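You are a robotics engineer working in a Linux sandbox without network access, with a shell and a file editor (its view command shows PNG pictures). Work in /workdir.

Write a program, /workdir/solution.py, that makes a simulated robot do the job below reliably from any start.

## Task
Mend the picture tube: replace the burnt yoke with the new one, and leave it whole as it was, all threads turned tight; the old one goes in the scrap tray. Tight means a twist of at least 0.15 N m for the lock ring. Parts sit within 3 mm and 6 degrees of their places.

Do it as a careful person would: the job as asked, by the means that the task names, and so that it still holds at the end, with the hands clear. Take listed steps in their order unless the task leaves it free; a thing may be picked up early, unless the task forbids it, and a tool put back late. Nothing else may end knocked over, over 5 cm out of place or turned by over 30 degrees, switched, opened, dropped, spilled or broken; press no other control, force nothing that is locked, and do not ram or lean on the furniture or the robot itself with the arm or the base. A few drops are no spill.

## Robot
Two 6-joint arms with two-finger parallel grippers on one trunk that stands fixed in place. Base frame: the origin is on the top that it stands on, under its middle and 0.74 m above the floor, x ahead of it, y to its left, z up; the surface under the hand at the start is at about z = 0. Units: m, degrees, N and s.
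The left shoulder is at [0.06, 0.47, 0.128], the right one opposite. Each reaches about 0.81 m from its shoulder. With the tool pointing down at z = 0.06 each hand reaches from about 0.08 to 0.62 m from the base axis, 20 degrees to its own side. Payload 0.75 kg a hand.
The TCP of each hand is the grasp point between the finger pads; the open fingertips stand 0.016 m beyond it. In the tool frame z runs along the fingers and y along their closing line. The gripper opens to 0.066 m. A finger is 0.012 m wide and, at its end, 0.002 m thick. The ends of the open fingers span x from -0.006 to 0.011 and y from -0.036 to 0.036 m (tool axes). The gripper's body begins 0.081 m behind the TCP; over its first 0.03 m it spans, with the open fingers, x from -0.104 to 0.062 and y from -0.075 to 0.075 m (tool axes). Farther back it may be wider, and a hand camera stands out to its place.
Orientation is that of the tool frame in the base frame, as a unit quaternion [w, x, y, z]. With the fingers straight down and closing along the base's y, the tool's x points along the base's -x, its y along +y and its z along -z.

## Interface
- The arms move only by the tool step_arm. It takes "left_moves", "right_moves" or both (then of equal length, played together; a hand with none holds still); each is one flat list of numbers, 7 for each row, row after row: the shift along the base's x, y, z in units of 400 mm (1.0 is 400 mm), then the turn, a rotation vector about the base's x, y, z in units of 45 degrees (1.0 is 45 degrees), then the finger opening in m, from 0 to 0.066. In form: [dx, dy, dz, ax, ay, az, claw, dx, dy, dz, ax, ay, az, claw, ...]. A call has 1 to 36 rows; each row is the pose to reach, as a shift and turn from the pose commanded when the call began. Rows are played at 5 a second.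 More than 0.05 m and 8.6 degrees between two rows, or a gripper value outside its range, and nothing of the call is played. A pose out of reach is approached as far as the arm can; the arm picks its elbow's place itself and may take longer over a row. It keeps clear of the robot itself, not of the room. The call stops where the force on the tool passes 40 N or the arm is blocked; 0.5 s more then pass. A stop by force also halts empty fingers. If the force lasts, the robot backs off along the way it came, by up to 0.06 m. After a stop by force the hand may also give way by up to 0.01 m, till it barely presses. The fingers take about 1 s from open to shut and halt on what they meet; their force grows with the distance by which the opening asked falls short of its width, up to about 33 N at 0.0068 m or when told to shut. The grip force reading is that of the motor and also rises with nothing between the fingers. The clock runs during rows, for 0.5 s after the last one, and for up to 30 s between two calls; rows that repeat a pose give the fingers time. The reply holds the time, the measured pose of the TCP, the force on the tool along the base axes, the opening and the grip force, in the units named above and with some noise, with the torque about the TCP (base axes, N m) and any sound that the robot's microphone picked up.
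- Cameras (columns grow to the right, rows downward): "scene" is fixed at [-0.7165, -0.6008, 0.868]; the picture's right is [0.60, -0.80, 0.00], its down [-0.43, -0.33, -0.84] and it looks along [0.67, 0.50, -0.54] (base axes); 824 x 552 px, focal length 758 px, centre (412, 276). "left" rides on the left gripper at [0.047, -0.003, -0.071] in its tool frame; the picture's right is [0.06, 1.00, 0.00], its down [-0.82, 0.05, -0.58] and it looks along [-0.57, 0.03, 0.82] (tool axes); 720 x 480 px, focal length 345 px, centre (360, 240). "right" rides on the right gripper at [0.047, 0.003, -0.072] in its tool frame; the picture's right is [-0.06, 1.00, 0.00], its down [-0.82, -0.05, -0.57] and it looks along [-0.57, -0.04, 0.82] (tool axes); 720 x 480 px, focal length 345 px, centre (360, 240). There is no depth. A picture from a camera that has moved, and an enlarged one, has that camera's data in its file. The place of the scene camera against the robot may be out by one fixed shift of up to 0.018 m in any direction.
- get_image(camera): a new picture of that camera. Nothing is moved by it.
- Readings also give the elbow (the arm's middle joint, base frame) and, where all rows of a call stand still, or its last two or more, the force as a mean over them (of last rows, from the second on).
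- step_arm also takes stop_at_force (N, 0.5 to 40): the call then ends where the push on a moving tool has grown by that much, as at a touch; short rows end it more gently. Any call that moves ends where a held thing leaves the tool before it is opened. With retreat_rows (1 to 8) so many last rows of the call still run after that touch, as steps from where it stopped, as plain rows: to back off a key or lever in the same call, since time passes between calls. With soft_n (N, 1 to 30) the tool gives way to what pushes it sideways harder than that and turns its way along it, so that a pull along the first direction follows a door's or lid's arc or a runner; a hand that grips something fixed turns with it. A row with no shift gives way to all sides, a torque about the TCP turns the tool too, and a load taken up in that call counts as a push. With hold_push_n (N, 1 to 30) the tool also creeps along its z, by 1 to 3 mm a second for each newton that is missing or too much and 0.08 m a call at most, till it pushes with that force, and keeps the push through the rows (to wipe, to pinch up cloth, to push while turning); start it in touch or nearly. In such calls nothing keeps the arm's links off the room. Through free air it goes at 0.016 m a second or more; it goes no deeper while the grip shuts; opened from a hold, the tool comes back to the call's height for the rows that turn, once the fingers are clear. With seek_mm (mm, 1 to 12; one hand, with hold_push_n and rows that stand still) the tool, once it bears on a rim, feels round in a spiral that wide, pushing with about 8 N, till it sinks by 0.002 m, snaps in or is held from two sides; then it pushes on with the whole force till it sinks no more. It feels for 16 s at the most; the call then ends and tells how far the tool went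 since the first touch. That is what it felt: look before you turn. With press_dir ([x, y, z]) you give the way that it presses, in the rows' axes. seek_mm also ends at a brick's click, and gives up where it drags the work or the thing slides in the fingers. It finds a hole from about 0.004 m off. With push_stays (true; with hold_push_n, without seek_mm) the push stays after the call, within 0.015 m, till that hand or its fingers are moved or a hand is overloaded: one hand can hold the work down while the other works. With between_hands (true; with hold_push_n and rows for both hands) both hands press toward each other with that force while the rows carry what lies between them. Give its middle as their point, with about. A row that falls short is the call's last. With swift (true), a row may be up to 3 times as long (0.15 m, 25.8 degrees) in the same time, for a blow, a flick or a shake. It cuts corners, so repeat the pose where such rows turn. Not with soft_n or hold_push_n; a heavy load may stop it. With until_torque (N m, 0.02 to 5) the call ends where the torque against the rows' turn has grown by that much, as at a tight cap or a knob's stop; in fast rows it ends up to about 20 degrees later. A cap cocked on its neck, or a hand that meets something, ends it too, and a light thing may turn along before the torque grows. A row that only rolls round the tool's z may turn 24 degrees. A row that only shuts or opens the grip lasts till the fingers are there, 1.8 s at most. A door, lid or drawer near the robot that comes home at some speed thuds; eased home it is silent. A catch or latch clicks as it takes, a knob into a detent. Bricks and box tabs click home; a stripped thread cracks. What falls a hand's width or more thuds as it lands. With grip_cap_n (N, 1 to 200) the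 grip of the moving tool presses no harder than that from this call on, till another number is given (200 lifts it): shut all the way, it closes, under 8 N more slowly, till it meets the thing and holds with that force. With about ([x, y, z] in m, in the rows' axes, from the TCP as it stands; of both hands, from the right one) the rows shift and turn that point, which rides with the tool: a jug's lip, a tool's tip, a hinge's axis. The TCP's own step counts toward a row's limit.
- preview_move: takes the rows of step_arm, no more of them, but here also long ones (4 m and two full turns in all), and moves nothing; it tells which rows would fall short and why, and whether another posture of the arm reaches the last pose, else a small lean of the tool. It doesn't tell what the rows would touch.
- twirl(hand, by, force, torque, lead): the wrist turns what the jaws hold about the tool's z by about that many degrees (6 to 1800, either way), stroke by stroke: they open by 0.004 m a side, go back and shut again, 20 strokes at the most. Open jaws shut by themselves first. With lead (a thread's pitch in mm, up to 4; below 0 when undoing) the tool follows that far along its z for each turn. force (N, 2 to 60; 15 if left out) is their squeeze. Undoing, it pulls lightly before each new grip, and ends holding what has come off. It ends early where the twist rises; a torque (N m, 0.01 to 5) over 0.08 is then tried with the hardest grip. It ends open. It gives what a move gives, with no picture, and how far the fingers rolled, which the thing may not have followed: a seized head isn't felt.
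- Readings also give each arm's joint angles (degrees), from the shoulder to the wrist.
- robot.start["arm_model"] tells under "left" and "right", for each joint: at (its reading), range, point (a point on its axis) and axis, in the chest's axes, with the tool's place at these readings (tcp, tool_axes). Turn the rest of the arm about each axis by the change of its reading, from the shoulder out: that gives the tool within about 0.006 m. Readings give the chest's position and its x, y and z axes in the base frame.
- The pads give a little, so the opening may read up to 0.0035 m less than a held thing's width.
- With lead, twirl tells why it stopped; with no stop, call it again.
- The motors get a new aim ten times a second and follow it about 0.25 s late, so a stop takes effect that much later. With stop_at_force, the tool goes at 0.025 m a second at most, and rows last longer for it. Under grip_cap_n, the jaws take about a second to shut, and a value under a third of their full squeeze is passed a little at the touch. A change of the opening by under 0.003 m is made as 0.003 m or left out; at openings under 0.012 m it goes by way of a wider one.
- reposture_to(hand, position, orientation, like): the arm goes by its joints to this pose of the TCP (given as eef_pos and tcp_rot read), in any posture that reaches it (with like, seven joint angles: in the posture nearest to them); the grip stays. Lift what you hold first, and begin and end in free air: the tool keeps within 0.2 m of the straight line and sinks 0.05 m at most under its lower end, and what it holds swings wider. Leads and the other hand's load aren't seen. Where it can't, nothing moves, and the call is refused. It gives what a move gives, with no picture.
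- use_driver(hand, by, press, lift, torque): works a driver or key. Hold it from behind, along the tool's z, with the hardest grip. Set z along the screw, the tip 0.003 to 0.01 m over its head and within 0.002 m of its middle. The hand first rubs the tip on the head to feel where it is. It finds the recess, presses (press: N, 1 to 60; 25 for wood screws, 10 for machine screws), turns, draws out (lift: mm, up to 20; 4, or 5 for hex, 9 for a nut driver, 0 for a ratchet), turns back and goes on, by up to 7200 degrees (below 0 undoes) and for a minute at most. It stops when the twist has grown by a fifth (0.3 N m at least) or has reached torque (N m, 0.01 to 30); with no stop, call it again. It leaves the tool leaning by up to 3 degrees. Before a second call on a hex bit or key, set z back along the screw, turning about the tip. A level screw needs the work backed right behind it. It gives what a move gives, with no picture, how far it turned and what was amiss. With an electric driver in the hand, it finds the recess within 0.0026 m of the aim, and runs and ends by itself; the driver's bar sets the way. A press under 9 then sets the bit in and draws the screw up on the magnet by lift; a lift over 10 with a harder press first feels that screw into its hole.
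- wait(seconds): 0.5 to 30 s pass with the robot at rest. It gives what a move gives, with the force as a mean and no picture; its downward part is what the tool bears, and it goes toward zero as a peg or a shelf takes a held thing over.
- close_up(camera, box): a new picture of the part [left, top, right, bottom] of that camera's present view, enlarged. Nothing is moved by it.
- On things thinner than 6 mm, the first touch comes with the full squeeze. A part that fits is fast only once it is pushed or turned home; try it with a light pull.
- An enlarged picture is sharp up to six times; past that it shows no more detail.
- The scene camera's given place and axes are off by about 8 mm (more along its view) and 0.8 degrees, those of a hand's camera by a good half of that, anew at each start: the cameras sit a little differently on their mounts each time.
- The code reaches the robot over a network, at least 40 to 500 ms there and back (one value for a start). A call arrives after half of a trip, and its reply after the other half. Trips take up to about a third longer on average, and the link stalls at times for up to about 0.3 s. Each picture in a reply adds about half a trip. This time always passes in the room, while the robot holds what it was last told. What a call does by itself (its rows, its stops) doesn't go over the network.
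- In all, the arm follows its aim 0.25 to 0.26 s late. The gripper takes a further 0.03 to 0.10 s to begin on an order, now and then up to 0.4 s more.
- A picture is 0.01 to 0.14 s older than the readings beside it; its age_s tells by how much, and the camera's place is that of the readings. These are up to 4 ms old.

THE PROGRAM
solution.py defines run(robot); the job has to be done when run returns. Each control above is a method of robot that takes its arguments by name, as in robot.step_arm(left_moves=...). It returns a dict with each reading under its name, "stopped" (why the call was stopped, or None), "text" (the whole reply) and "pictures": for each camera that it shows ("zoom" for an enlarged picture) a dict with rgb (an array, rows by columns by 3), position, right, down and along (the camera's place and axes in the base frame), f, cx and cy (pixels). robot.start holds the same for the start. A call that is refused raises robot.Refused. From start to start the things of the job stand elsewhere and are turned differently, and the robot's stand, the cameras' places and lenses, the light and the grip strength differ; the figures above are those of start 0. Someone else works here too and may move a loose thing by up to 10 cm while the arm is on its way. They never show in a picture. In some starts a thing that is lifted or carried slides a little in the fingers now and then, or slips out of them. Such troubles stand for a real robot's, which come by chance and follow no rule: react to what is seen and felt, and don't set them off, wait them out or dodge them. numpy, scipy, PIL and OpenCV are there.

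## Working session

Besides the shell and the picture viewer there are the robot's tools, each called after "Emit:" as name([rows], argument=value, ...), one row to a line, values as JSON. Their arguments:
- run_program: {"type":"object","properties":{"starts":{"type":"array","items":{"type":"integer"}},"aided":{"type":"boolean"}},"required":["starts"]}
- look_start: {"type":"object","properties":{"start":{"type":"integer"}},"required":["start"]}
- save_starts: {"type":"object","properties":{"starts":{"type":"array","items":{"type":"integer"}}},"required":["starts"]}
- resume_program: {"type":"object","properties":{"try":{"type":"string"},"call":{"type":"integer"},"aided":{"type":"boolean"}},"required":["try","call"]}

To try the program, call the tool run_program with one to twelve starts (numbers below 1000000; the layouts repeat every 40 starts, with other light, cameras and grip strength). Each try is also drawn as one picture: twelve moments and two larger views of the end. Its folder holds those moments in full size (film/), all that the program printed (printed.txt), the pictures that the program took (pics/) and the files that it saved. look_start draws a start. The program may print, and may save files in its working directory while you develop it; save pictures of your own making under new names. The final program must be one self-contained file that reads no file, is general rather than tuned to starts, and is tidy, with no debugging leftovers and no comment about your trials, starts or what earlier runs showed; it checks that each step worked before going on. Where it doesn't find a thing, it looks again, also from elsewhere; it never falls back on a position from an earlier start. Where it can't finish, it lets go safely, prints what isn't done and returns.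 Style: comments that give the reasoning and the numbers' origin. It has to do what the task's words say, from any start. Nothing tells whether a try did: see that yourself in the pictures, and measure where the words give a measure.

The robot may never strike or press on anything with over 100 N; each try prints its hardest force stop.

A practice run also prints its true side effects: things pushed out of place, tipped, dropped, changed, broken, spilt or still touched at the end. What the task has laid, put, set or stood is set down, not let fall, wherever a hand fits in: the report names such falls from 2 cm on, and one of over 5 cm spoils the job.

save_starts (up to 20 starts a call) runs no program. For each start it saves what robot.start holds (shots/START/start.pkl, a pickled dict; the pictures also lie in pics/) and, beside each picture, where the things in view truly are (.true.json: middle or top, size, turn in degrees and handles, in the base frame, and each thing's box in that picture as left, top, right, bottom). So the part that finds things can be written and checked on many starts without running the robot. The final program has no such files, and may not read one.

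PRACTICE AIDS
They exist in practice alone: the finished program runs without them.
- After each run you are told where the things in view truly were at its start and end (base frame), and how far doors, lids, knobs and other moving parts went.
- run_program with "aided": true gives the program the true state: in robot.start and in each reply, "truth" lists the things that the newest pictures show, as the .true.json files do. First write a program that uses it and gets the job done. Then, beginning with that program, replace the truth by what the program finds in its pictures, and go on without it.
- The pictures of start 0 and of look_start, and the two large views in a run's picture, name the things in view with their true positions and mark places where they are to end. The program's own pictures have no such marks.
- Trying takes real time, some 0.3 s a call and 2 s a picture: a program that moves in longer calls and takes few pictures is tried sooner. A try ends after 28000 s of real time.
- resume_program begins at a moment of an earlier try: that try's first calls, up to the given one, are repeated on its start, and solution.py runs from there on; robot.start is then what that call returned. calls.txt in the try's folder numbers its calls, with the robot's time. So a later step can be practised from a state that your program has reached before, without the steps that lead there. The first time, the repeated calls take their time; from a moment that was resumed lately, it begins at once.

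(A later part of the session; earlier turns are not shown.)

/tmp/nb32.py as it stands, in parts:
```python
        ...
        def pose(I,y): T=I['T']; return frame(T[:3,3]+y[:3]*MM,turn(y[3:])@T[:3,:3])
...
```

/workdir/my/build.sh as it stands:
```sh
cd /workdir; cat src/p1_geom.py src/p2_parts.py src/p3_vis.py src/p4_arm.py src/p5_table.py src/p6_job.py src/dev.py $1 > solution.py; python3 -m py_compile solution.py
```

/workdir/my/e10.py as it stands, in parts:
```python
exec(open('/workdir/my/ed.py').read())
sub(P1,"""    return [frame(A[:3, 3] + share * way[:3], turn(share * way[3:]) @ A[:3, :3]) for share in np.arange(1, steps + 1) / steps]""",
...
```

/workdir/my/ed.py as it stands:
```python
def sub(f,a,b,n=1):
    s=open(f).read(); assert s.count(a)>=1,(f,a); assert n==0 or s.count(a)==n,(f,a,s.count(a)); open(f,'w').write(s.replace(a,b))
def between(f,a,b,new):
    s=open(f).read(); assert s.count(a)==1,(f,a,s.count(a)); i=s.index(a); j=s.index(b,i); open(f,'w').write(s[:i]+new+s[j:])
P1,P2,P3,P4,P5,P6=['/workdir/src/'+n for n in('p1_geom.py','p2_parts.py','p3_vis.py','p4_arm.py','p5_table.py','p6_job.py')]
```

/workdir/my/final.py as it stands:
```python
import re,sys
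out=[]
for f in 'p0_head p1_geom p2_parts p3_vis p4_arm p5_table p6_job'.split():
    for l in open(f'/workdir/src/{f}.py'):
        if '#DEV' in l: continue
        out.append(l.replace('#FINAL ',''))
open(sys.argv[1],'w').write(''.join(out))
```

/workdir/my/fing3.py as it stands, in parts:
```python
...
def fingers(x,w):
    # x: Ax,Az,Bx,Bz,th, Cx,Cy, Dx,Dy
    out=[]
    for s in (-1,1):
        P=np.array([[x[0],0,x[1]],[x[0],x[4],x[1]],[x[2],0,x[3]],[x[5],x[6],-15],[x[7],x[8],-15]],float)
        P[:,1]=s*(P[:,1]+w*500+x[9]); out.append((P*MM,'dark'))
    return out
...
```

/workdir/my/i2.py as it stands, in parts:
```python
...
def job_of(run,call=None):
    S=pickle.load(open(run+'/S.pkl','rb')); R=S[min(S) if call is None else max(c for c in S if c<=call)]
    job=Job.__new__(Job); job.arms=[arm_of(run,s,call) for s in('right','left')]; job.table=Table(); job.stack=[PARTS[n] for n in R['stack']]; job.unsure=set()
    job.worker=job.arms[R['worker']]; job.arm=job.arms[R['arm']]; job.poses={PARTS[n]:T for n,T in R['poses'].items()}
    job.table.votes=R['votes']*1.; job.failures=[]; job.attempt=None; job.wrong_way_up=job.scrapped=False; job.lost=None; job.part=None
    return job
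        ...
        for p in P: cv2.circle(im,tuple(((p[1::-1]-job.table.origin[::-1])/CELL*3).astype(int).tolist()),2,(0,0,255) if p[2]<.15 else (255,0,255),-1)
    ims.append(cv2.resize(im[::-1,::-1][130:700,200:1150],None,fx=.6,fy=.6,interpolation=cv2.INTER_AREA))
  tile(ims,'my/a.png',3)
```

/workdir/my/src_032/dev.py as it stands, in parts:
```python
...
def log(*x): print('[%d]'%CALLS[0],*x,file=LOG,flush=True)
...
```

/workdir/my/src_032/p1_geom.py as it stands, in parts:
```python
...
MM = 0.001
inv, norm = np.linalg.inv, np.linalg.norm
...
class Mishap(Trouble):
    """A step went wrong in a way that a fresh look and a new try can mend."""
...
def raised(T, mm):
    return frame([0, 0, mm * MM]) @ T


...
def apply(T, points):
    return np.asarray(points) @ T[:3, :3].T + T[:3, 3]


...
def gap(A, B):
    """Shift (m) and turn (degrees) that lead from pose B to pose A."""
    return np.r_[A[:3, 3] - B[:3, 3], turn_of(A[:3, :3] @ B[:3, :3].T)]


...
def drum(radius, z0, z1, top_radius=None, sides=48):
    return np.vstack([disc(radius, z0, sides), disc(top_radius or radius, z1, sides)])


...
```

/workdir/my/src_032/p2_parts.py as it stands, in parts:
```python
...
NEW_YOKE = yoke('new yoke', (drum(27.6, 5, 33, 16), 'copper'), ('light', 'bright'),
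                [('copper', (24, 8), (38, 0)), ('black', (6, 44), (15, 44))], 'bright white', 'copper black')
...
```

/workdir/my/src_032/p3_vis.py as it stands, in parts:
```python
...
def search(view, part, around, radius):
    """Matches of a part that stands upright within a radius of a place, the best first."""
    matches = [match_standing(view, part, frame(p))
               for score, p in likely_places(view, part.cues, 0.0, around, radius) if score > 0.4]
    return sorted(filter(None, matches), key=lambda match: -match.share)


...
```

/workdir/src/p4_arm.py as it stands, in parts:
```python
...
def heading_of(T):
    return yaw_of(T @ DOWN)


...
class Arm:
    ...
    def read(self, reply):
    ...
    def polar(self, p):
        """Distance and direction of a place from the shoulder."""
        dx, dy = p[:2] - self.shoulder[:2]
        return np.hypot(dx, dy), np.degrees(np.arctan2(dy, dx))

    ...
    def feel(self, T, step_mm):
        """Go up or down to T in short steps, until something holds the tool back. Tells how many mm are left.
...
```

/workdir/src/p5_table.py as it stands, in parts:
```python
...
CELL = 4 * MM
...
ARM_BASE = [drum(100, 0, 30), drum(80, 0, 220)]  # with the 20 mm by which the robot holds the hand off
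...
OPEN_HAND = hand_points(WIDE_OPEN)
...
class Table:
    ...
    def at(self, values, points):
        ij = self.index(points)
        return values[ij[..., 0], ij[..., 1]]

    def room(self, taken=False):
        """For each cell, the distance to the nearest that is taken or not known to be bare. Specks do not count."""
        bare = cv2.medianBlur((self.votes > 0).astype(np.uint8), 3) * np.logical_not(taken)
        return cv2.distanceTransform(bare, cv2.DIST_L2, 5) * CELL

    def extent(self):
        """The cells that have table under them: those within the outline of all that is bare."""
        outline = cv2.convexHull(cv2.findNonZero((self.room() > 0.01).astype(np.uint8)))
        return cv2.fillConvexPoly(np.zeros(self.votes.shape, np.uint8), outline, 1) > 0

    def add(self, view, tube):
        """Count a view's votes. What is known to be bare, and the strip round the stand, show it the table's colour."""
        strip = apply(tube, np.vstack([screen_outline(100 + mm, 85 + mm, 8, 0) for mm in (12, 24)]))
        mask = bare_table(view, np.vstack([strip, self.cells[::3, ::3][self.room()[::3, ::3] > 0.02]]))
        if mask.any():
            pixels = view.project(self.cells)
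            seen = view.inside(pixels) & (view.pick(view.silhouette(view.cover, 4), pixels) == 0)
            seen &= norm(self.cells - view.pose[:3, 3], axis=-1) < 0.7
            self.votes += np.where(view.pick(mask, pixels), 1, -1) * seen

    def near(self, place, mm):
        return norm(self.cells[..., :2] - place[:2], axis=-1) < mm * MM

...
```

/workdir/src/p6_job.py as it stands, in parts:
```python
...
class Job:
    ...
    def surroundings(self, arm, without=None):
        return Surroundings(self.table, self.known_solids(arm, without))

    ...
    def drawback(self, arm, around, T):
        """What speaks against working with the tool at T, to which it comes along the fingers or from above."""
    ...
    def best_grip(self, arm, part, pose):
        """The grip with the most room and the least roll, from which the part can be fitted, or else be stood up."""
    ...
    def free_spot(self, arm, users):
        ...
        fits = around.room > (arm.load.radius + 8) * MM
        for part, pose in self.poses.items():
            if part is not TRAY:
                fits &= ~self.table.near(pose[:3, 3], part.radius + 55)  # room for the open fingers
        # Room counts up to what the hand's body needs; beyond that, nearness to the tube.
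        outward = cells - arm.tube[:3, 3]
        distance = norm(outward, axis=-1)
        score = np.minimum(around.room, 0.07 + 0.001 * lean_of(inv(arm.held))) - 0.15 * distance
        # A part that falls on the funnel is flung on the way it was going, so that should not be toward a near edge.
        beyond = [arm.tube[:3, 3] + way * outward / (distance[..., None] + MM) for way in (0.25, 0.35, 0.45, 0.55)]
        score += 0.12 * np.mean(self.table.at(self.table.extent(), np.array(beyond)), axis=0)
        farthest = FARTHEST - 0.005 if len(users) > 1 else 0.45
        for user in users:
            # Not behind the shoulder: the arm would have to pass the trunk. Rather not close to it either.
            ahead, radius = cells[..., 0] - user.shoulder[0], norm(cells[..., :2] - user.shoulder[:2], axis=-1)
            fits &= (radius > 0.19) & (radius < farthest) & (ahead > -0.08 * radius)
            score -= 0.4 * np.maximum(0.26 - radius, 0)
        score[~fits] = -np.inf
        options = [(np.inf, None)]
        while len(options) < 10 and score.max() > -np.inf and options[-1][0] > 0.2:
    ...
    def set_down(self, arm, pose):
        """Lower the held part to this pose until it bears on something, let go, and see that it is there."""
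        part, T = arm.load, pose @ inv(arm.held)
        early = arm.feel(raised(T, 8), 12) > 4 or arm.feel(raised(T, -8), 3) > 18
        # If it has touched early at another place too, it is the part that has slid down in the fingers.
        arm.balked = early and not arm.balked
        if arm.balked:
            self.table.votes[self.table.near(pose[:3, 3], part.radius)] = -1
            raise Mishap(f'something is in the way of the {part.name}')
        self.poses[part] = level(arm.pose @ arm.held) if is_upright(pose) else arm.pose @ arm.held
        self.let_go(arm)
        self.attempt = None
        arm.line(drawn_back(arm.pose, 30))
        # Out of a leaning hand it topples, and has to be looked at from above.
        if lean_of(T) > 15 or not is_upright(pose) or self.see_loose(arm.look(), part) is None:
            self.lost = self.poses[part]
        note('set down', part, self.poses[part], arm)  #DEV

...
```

View /workdir/my/b.png

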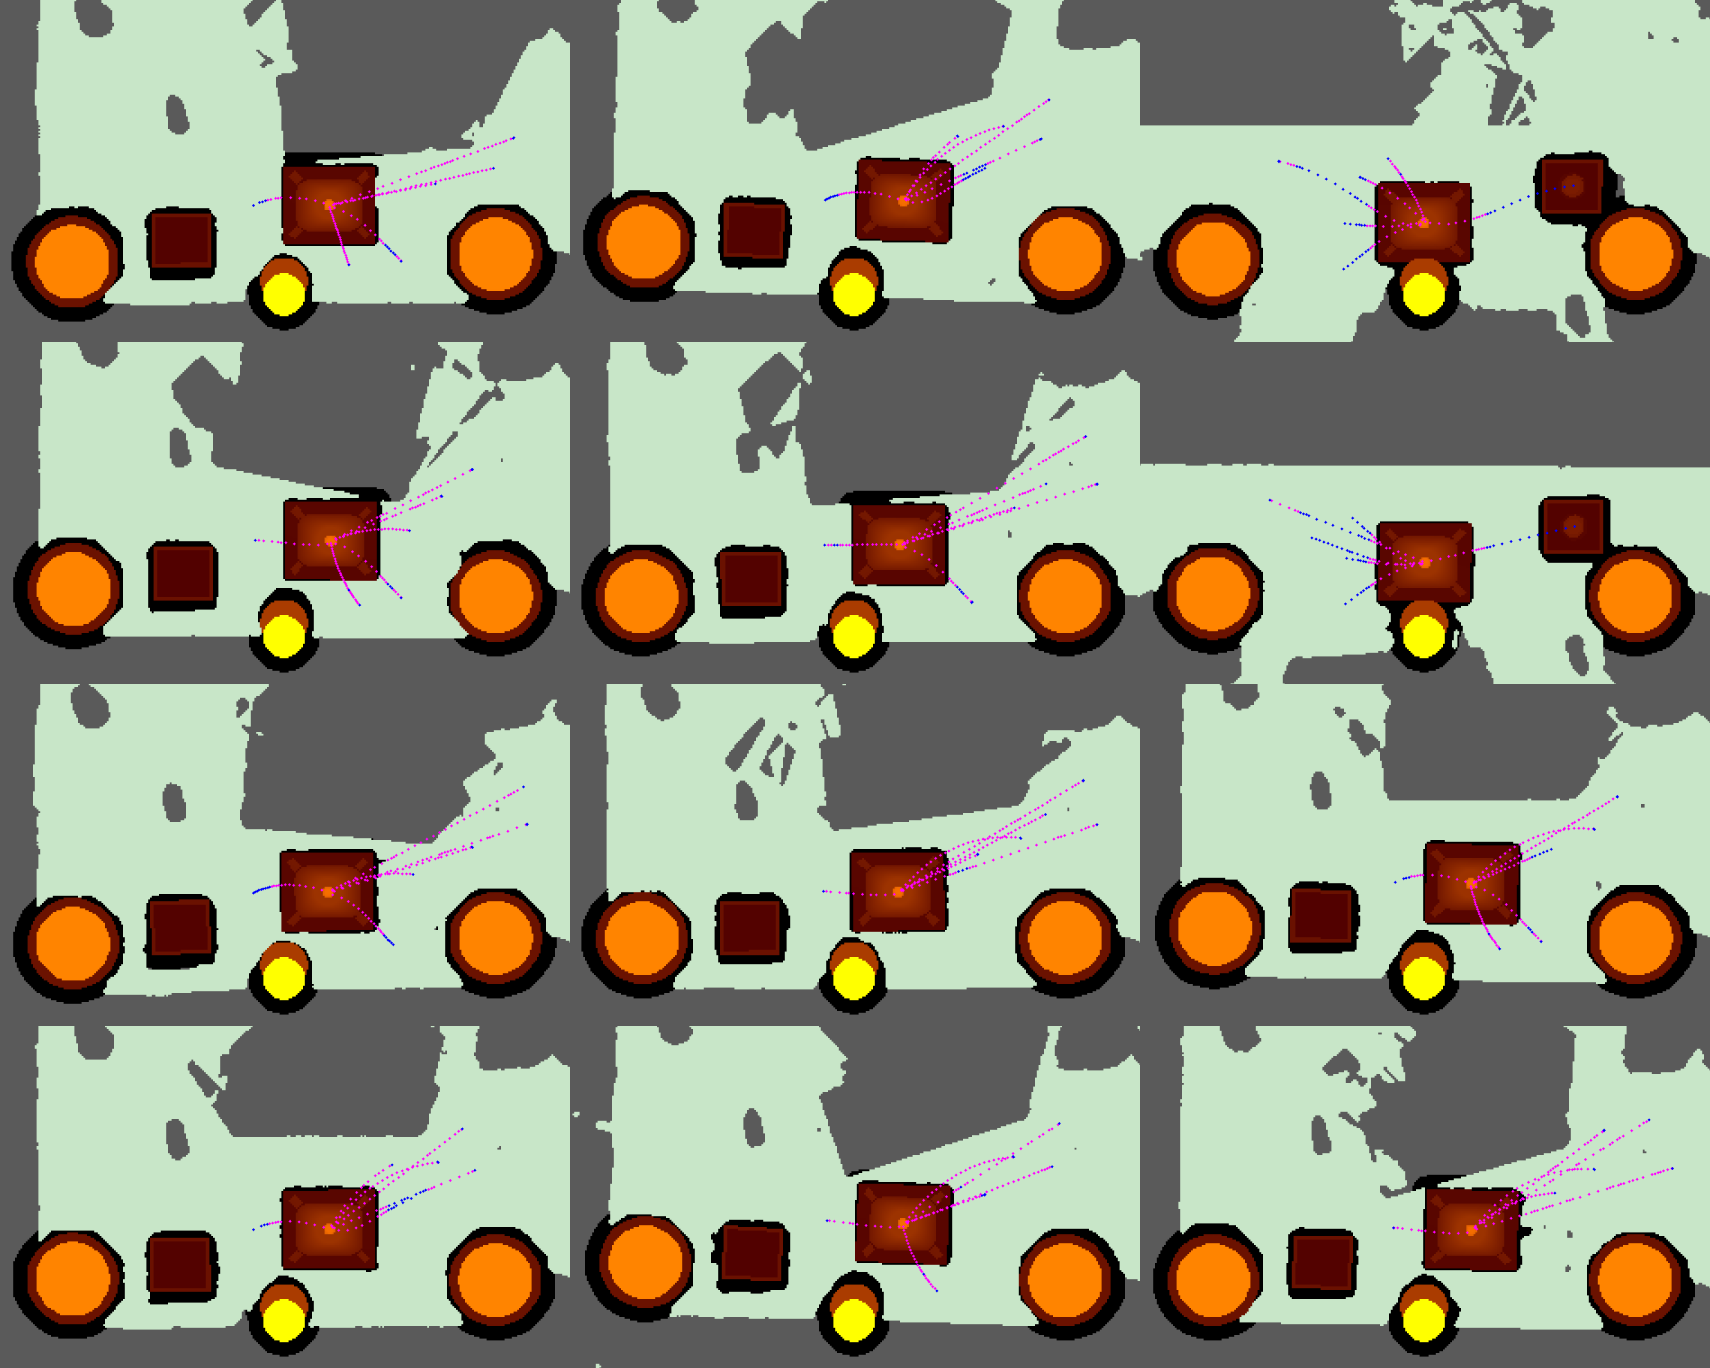

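```bash
cd /workdir; python3 - <<'EOF'
exec(open('/workdir/my/ed.py').read())
between(P5,'    def extent(self):','    def add(self','''    def inland(self):
        """For each cell, how far it is inside the table's edge, which is taken to be the outline of all that is bare."""
        outline = cv2.convexHull(cv2.findNonZero((self.room() > 0.01).astype(np.uint8)))
        top = cv2.fillConvexPoly(np.zeros(self.votes.shape, np.uint8), outline, 1)
        return cv2.distanceTransform(top, cv2.DIST_L2, 5) * CELL

''')
sub(P6,'''        # A part that falls on the funnel is flung on the way it was going, so that should not be toward a near edge.
        beyond = [arm.tube[:3, 3] + way * outward / (distance[..., None] + MM) for way in (0.25, 0.35, 0.45, 0.55)]
        score += 0.12 * np.mean(self.table.at(self.table.extent(), np.array(beyond)), axis=0)
''','''        # A part that falls on the funnel is flung on the way it was going, so that way should keep off the table's edge.
        beyond = arm.tube[:3, 3] + np.multiply.outer([0.2, 0.3, 0.4, 0.5], outward / (distance[..., None] + MM))
        score += 0.6 * np.minimum(self.table.at(self.table.inland(), beyond), 0.15).mean(axis=0)
''')
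EOF
sed -i 's/\[130:700,200:1150\]/[60:700,100:1350]/; s/fx=.6,fy=.6/fx=.48,fy=.48/' my/i2.py; python3 my/i2.py runs/032_* | cut -c1-200
```

```text
032_start42 6.0s neck  c0.11 | lock  c0.06 | blue  c0.00 | green c0.08 | red r c0.00 | burnt c0.00 | new 1 0.00 | red 1 0.00 | gre 1 0.08 | blu 1 0.00 | loc 1 0.06 | nec 1 0.11 | bur 1 0.00 | tray 0.0
032_start52 5.8s neck  c0.00 | lock  c0.00 | blue  c0.14 | green c0.00 | red r c0.00 | burnt c0.00 | new 1 0.02 | red 1 0.00 | gre 1 0.00 | blu 1 0.14 | loc 1 0.00 | nec 1 0.00 | bur 1 0.00 | tray 0.0
032_start55 5.3s neck  c0.00 | lock  c0.00 | blue  c0.05 | green c0.00 | red r c0.00 | burnt c0.00 | new 1 0.00 | red 1 0.00 | gre 1 0.00 | blu 1 0.05 | loc 1 0.00 | nec 1 0.00
032_start56 6.2s neck  c0.05 | lock  c0.08 | blue  c0.03 | green c0.00 | red r c0.03 | burnt c0.00 | new 0 0.27 | red 1 0.03 | gre 1 0.00 | blu 1 0.03 | loc 1 0.08 | nec 1 0.05 | bur 1 0.00 | tray 0.0
032_start58 6.0s neck  c0.05 | lock  c0.00 | blue  c0.17 | green c0.05 | red r c0.00 | burnt c0.05 | new 1 0.00 | red 1 0.00 | gre 1 0.05 | blu 1 0.17 | loc 1 0.00 | nec 1 0.05 | bur 1 0.05 | tray 0.0
032_start62 5.3s neck  c0.00 | lock  c0.00 | blue  c0.00 | green c0.00 | red r c0.00 | burnt c0.00 | new 1 0.09 | red 1 0.00 | gre 1 0.00 | blu 1 0.00 | loc 1 0.00 | nec 1 0.00
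032_start66 5.3s neck  c0.11 | lock  c0.11 | blue  c0.00 | green c0.00 | red r c0.00 | burnt c0.00 | new 1 0.00 | red 1 0.00 | gre 1 0.00 | blu 1 0.00 | loc 1 0.11 | nec 1 0.11 | bur 1 0.00 | tray 0.0
032_start69 3.6s neck  c0.00 | lock  c0.05 | blue  c0.00 | green c0.14 | red r c0.00 | burnt c0.00 | new 1 0.00 | red 1 0.00 | gre 1 0.14 | blu 1 0.00 | loc 1 0.05 | nec 1 0.00 | bur 1 0.00 | tray 0.0
032_start71 4.3s neck  c0.00 | lock  c0.00 | blue  c0.10 | green c0.08 | red r c0.00 | burnt c0.00 | new 1 0.10 | red 1 0.00 | gre 1 0.08 | blu 1 0.10 | loc 1 0.01 | nec 1 0.01 | bur 1 0.00 | tray 0.0
032_start72 5.6s neck  c0.00 | lock  c0.00 | blue  c0.17 | green c0.00 | red r c0.00 | burnt c0.00 | new 1 0.00 | red 1 0.00 | gre 1 0.00 | blu 1 0.17 | loc 1 0.00 | nec 1 0.00 | bur 1 0.00 | tray 0.0
032_start75 5.8s neck  c0.00 | lock  c0.11 | blue  c0.00 | green c0.03 | red r c0.00 | burnt c0.00 | new 1 0.00 | red 1 0.00 | gre 1 0.03 | blu 1 0.00 | loc 1 0.11 | nec 1 0.00 | bur 1 0.00 | tray 0.0
032_start78 5.1s neck  c0.01 | lock  c0.00 | blue  c0.05 | green c0.00 | red r c0.00 | burnt c0.03 | new 1 0.00 | red 1 0.00 | gre 1 0.00 | blu 1 0.05 | loc 1 0.00 | nec 1 0.01 | bur 1 0.05 | tray 0.0
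```

View /workdir/my/a.png

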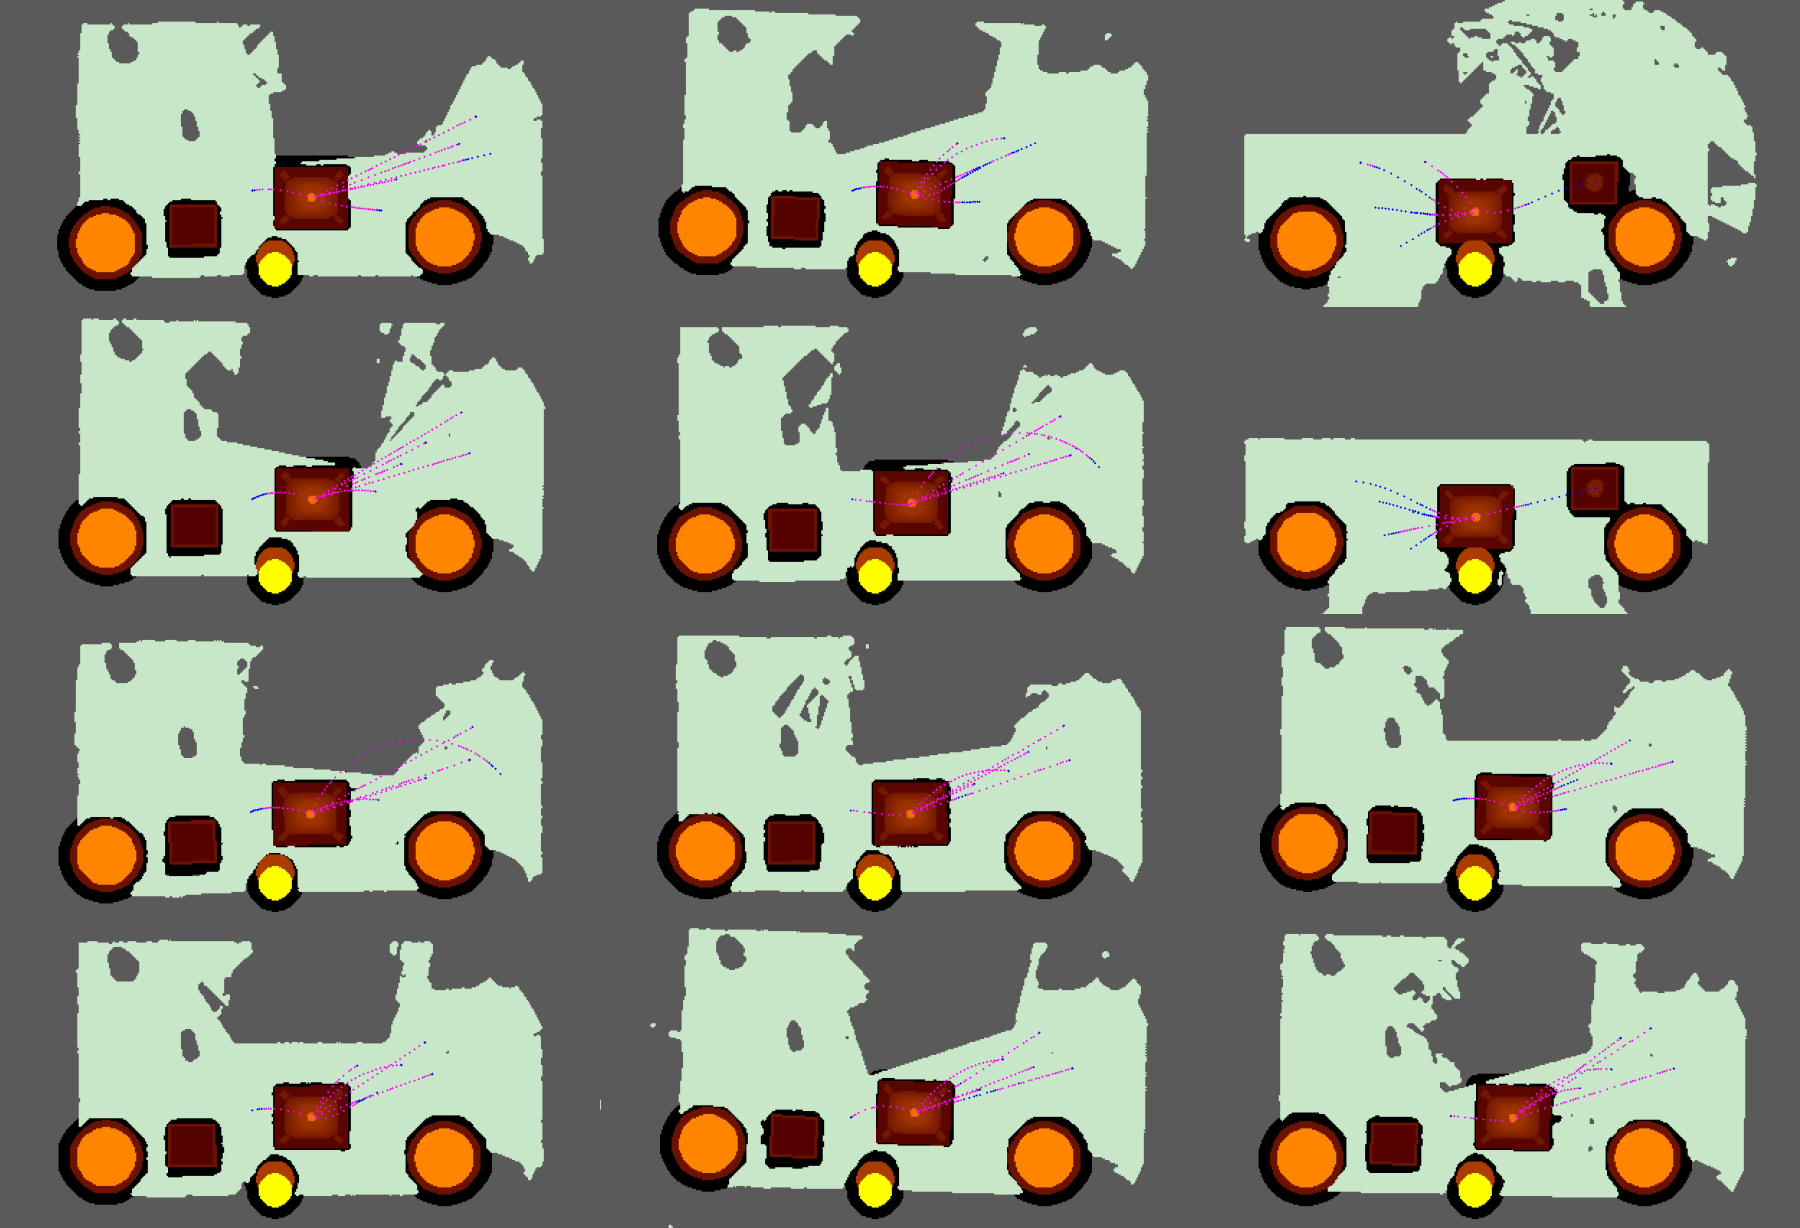

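```bash
cd /workdir; python3 - <<'EOF'
import glob,re,numpy as np
vals=[]
for r in sorted(glob.glob('runs/03[012]_*')):
    try: L=open(r+'/log.txt').read().split('\n')
    except: continue
    last=None
    for l in L:
        m=re.search(r'feel ends (\S+) .* F \[(.*)\]',l)
        if m: last=(float(m[1]),[float(x) for x in m[2].split()])
        if '* set down' in l: vals.append((last[0],last[1][2],r,l[:90]))
vals.sort()
print(len(vals)); print(np.percentile([v[0] for v in vals],[0,1,5,25,50,75,95,100]))
for v in vals[:8]+vals[-6:]: print(v)
EOF
```

```text
173
[ 4.2    4.544  5.72   7.2    7.9    8.5    9.5   10.4  ]
(4.2, 15.5, 'runs/032_start75', '[216]   * set down green ring [ 413.1 -455.9   -3.6] -29.1 w 65.8 | last truth')
(4.4, 11.4, 'runs/032_start52', '[245]   * set down red ring [ 404.  -428.8   -4.1] 104.9 w 65.6 | last truth')
(4.6, 13.2, 'runs/032_start78', '[223]   * set down green ring [ 415.2 -500.1   -3.2] -119.8 w 65.7 | last truth')
(5.0, 10.8, 'runs/032_start78', '[253]   * set down red ring [ 309.1 -555.5   -2.9] -150.9 w 65.9 | last truth')
(5.3, 9.6, 'runs/032_start78', '[193]   * set down blue ring [ 392.6 -395.9   -2.7] 150.8 w 65.9 | last truth')
(5.3, 9.7, 'runs/032_start52', '[215]   * set down green ring [ 316.1 -412.5   -2.8] -120.3 w 65.9 | last truth')
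(5.3, 14.7, 'runs/032_start58', '[237]   * set down green ring [ 416.8 -519.6   -2.7] 105.4 w 65.7 | last truth')
(5.4, 11.6, 'runs/032_start75', '[186]   * set down blue ring [ 316.3 -436.4   -2.9] 136.0 w 65.8 | last truth')
(9.5, 25.5, 'runs/032_start66', '[167]   * set down lock ring [ 265.4 -416.2    1.7] 129.1 w 65.9 | last truth')
(9.7, 14.6, 'runs/032_start66', '[256]   * set down red ring [ 397.7 -527.2    1.6] 119.9 w 65.9 | last truth')
(9.8, 11.8, 'runs/030_start63', '[678]   * set down burnt yoke [ 82.3 232.    5.3] -89.3 w 66.0 | last truth')
(9.8, 20.2, 'runs/030_start65', '[569]   * set down burnt yoke [ 94.8 227.5   6.2] -89.8 w 66.0 | last truth')
(10.1, 15.0, 'runs/032_start75', '[560]   * set down burnt yoke [118.9 225.4   6.8] -73.9 w 66.0 | last truth')
(10.4, 15.2, 'runs/032_start66', '[579]   * set down burnt yoke [ 84.5 230.9   7.5] -89.8 w 65.9 | last truth')
```

```bash
cd /workdir; python3 - <<'EOF'
exec(open('/workdir/my/ed.py').read())
sub(P6,'''        early = arm.feel(raised(T, 8), 12) > 4 or arm.feel(raised(T, -8), 3) > 18
        # If it has touched early at another place too, it is the part that has slid down in the fingers.
        arm.balked = early and not arm.balked
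        if arm.balked:
            self.table.votes[self.table.near(pose[:3, 3], part.radius)] = -1
            raise Mishap(f'something is in the way of the {part.name}')
''','''        # The table's height is known to 5 mm, so a touch 10 mm sooner or later is not the table.
        if arm.feel(raised(T, 8), 12) < 4:
            arm.feel(raised(T, -12), 3)
        touch = gap(arm.pose, T)[2] / MM
        # If it has touched early at another place too, it is the part that has slid down in the fingers.
        arm.balked = touch > 10 and not arm.balked
        if arm.balked or touch < -10:
            self.table.votes[self.table.near(pose[:3, 3], part.radius)] = -1
            raise Mishap(f'there is no bare table under the {part.name}')
''')
EOF
cat > my/i6.py <<'EOF'
exec(open('/workdir/my/i2.py').read().split("if __name__")[0])
import re
seen=set()
for r in sorted(glob.glob('runs/0[23][0-9]_start*'))[::-1]:
    n=int(r.split('start')[1])
    if n%40 in seen or not os.path.exists(r+'/S.pkl') or not os.path.exists(r+'/log.txt'): continue
    m=re.search(r'\[(\d+)\] === on new yoke',open(r+'/log.txt').read())
    if not m: continue
    try: job=job_of(r,int(m[1]))
    except Exception as e: continue
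    if NEW_YOKE not in job.poses: continue
    seen.add(n%40); arm=job.worker; out=[]
    for rad in (80,90,97):
        ARM_BASE[1]=drum(rad,0,220)
        g=job.best_grip(arm,NEW_YOKE,job.poses[NEW_YOKE]); T=job.poses[NEW_YOKE]@g.pose
        P=apply(T,OPEN_HAND); 
        out.append('%d w%d h%4.0f c%.2f near %.0f'%(g.plain,g.least,heading_of(T),job.drawback(arm,job.surroundings(arm,NEW_YOKE),T),1e3*norm((P-arm.shoulder)[:,:2],axis=1).min()))
    print(r[5:],'r %.0f'%(1e3*arm.polar(T[:3,3])[0]),' | '.join(out))
print(len(seen))
EOF
python3 my/i6.py 2>&1 | grep -v '^ '
```

```text
032_start78 r 206 1 w38 h 105 c0.00 near 123 | 1 w38 h 105 c0.00 near 123 | 1 w38 h 105 c0.00 near 123
032_start75 r 206 1 w38 h  45 c0.00 near 124 | 1 w38 h  45 c0.00 near 124 | 1 w38 h  45 c0.00 near 124
032_start72 r 227 1 w38 h 117 c0.00 near 132 | 1 w38 h 117 c0.00 near 132 | 1 w38 h 117 c0.00 near 132
032_start71 r 178 1 w38 h 133 c0.10 near 96 | 1 w38 h  73 c1.50 near 92 | 0 w37 h  28 c0.05 near 123
032_start69 r 202 1 w38 h  75 c0.00 near 122 | 1 w38 h  75 c0.00 near 122 | 1 w38 h  75 c0.00 near 122
032_start66 r 182 1 w38 h  75 c0.00 near 105 | 1 w38 h  75 c0.10 near 105 | 1 w25 h 165 c0.50 near 107
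032_start62 r 308 1 w38 h-149 c0.09 near 226 | 1 w38 h-149 c0.09 near 226 | 1 w38 h-149 c0.09 near 226
032_start58 r 214 1 w38 h 168 c0.00 near 119 | 1 w38 h 168 c0.00 near 119 | 1 w38 h  48 c0.08 near 133
032_start56 r 153 0 w37 h  75 c0.27 near 99 | 0 w37 h  75 c1.33 near 99 | 0 w37 h  15 c1.90 near 118
032_start55 r 299 1 w38 h -75 c0.00 near 215 | 1 w38 h -75 c0.00 near 215 | 1 w38 h -75 c0.00 near 215
032_start52 r 203 1 w38 h   2 c0.02 near 127 | 1 w38 h   2 c0.02 near 127 | 1 w38 h   2 c0.02 near 127
030_start79 r 253 1 w38 h   0 c0.00 near 178 | 1 w38 h   0 c0.00 near 178 | 1 w38 h   0 c0.00 near 178
030_start77 r 203 1 w38 h  90 c0.00 near 123 | 1 w38 h  90 c0.00 near 123 | 1 w38 h  90 c0.00 near 123
030_start76 r 248 1 w38 h -91 c0.00 near 150 | 1 w38 h -91 c0.00 near 150 | 1 w38 h -91 c0.00 near 150
030_start74 r 218 1 w38 h 106 c0.00 near 121 | 1 w38 h 106 c0.00 near 121 | 1 w38 h 106 c0.00 near 121
030_start73 r 154 0 w37 h  75 c0.27 near 105 | 0 w37 h  75 c1.33 near 105 | 0 w37 h 120 c2.33 near 120
030_start70 r 242 1 w38 h   1 c0.09 near 165 | 1 w38 h   1 c0.09 near 165 | 1 w38 h   1 c0.09 near 165
030_start68 r 168 1 w38 h  -2 c1.50 near 87 | 0 w37 h  73 c0.27 near 114 | 0 w37 h  73 c0.27 near 114
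030_start65 r 172 0 w37 h  76 c0.00 near 104 | 0 w37 h  76 c0.18 near 104 | 0 w37 h  76 c1.33 near 123
030_start63 r 174 1 w38 h 152 c0.50 near 93 | 1 w38 h 152 c1.50 near 93 | 0 w37 h  77 c0.27 near 120
030_start61 r 231 1 w38 h 135 c0.00 near 134 | 1 w38 h 135 c0.00 near 134 | 1 w38 h 135 c0.00 near 134
030_start60 r 161 0 w37 h  75 c0.27 near 112 | 0 w37 h  75 c0.27 near 112 | 0 w37 h  75 c1.33 near 112
030_start59 r 213 1 w38 h  -0 c0.00 near 137 | 1 w38 h  -0 c0.00 near 137 | 1 w38 h  -0 c0.00 near 137
028_start1 r 188 0 w37 h -52 c0.00 near 104 | 0 w37 h -52 c0.00 near 123 | 0 w37 h -52 c0.00 near 123
027_start0 r 276 0 w37 h -53 c0.40 near 200 | 0 w37 h -53 c0.40 near 200 | 0 w37 h -53 c0.40 near 200
025_start8 r 216 1 w38 h  46 c0.00 near 134 | 1 w38 h  46 c0.00 near 134 | 1 w38 h  46 c0.00 near 134
025_start7 r 220 1 w38 h 120 c0.00 near 125 | 1 w38 h 120 c0.00 near 125 | 1 w38 h 120 c0.00 near 125
025_start6 r 221 1 w38 h 151 c0.03 near 143 | 1 w38 h 151 c0.03 near 143 | 1 w38 h 151 c0.03 near 143
025_start4 r 233 1 w38 h  75 c0.00 near 151 | 1 w38 h  75 c0.00 near 151 | 1 w38 h  75 c0.00 near 151
025_start11 r 187 1 w38 h  45 c0.00 near 107 | 1 w38 h  45 c0.10 near 107 | 1 w38 h 165 c0.50 near 108
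024_start9 r 223 1 w38 h  60 c0.00 near 139 | 1 w38 h  60 c0.00 near 139 | 1 w38 h  60 c0.00 near 139
024_start3 r 257 1 w38 h  30 c0.05 near 166 | 1 w38 h  30 c0.05 near 166 | 1 w38 h  30 c0.05 near 166
024_start2 r 265 1 w38 h -92 c0.00 near 124 | 1 w38 h -92 c0.00 near 124 | 1 w38 h -92 c0.00 near 124
024_start17 r 194 1 w38 h  60 c0.00 near 110 | 1 w38 h  60 c0.10 near 110 | 1 w38 h  60 c0.50 near 110
024_start14 r 261 1 w38 h  58 c0.00 near 181 | 1 w38 h  58 c0.00 near 181 | 1 w38 h  58 c0.00 near 181
024_start13 r 225 1 w38 h  29 c0.10 near 128 | 1 w38 h  29 c0.10 near 128 | 1 w38 h  29 c0.10 near 128
36
```

```bash
cd /workdir; bash my/build.sh; python3 my/final.py my/final_out.py; python3 -m py_compile my/final_out.py; awk 'length>120' my/final_out.py; cp -r src my/src_033
```

```text
        """For each cell, how far it is inside the table's edge, which is taken to be the outline of all that is bare."""
        # A part that falls on the funnel is flung on the way it was going, so that way should keep off the table's edge.
```

```bash
cd /workdir; python3 - <<'EOF'
exec(open('/workdir/my/ed.py').read())
sub(P5,'''"""For each cell, how far it is inside the table's edge, which is taken to be the outline of all that is bare."""''','''"""For each cell, how far it is inside the table's edge, taken as the outline of all that is bare."""''')
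sub(P6,'''so that way should keep off the table's edge.''','''so that way should not lead to an edge.''')
EOF
bash my/build.sh; python3 my/final.py my/final_out.py; awk 'length>120' my/final_out.py; rm -r my/src_033; cp -r src my/src_033
```

```text
(no output)
```

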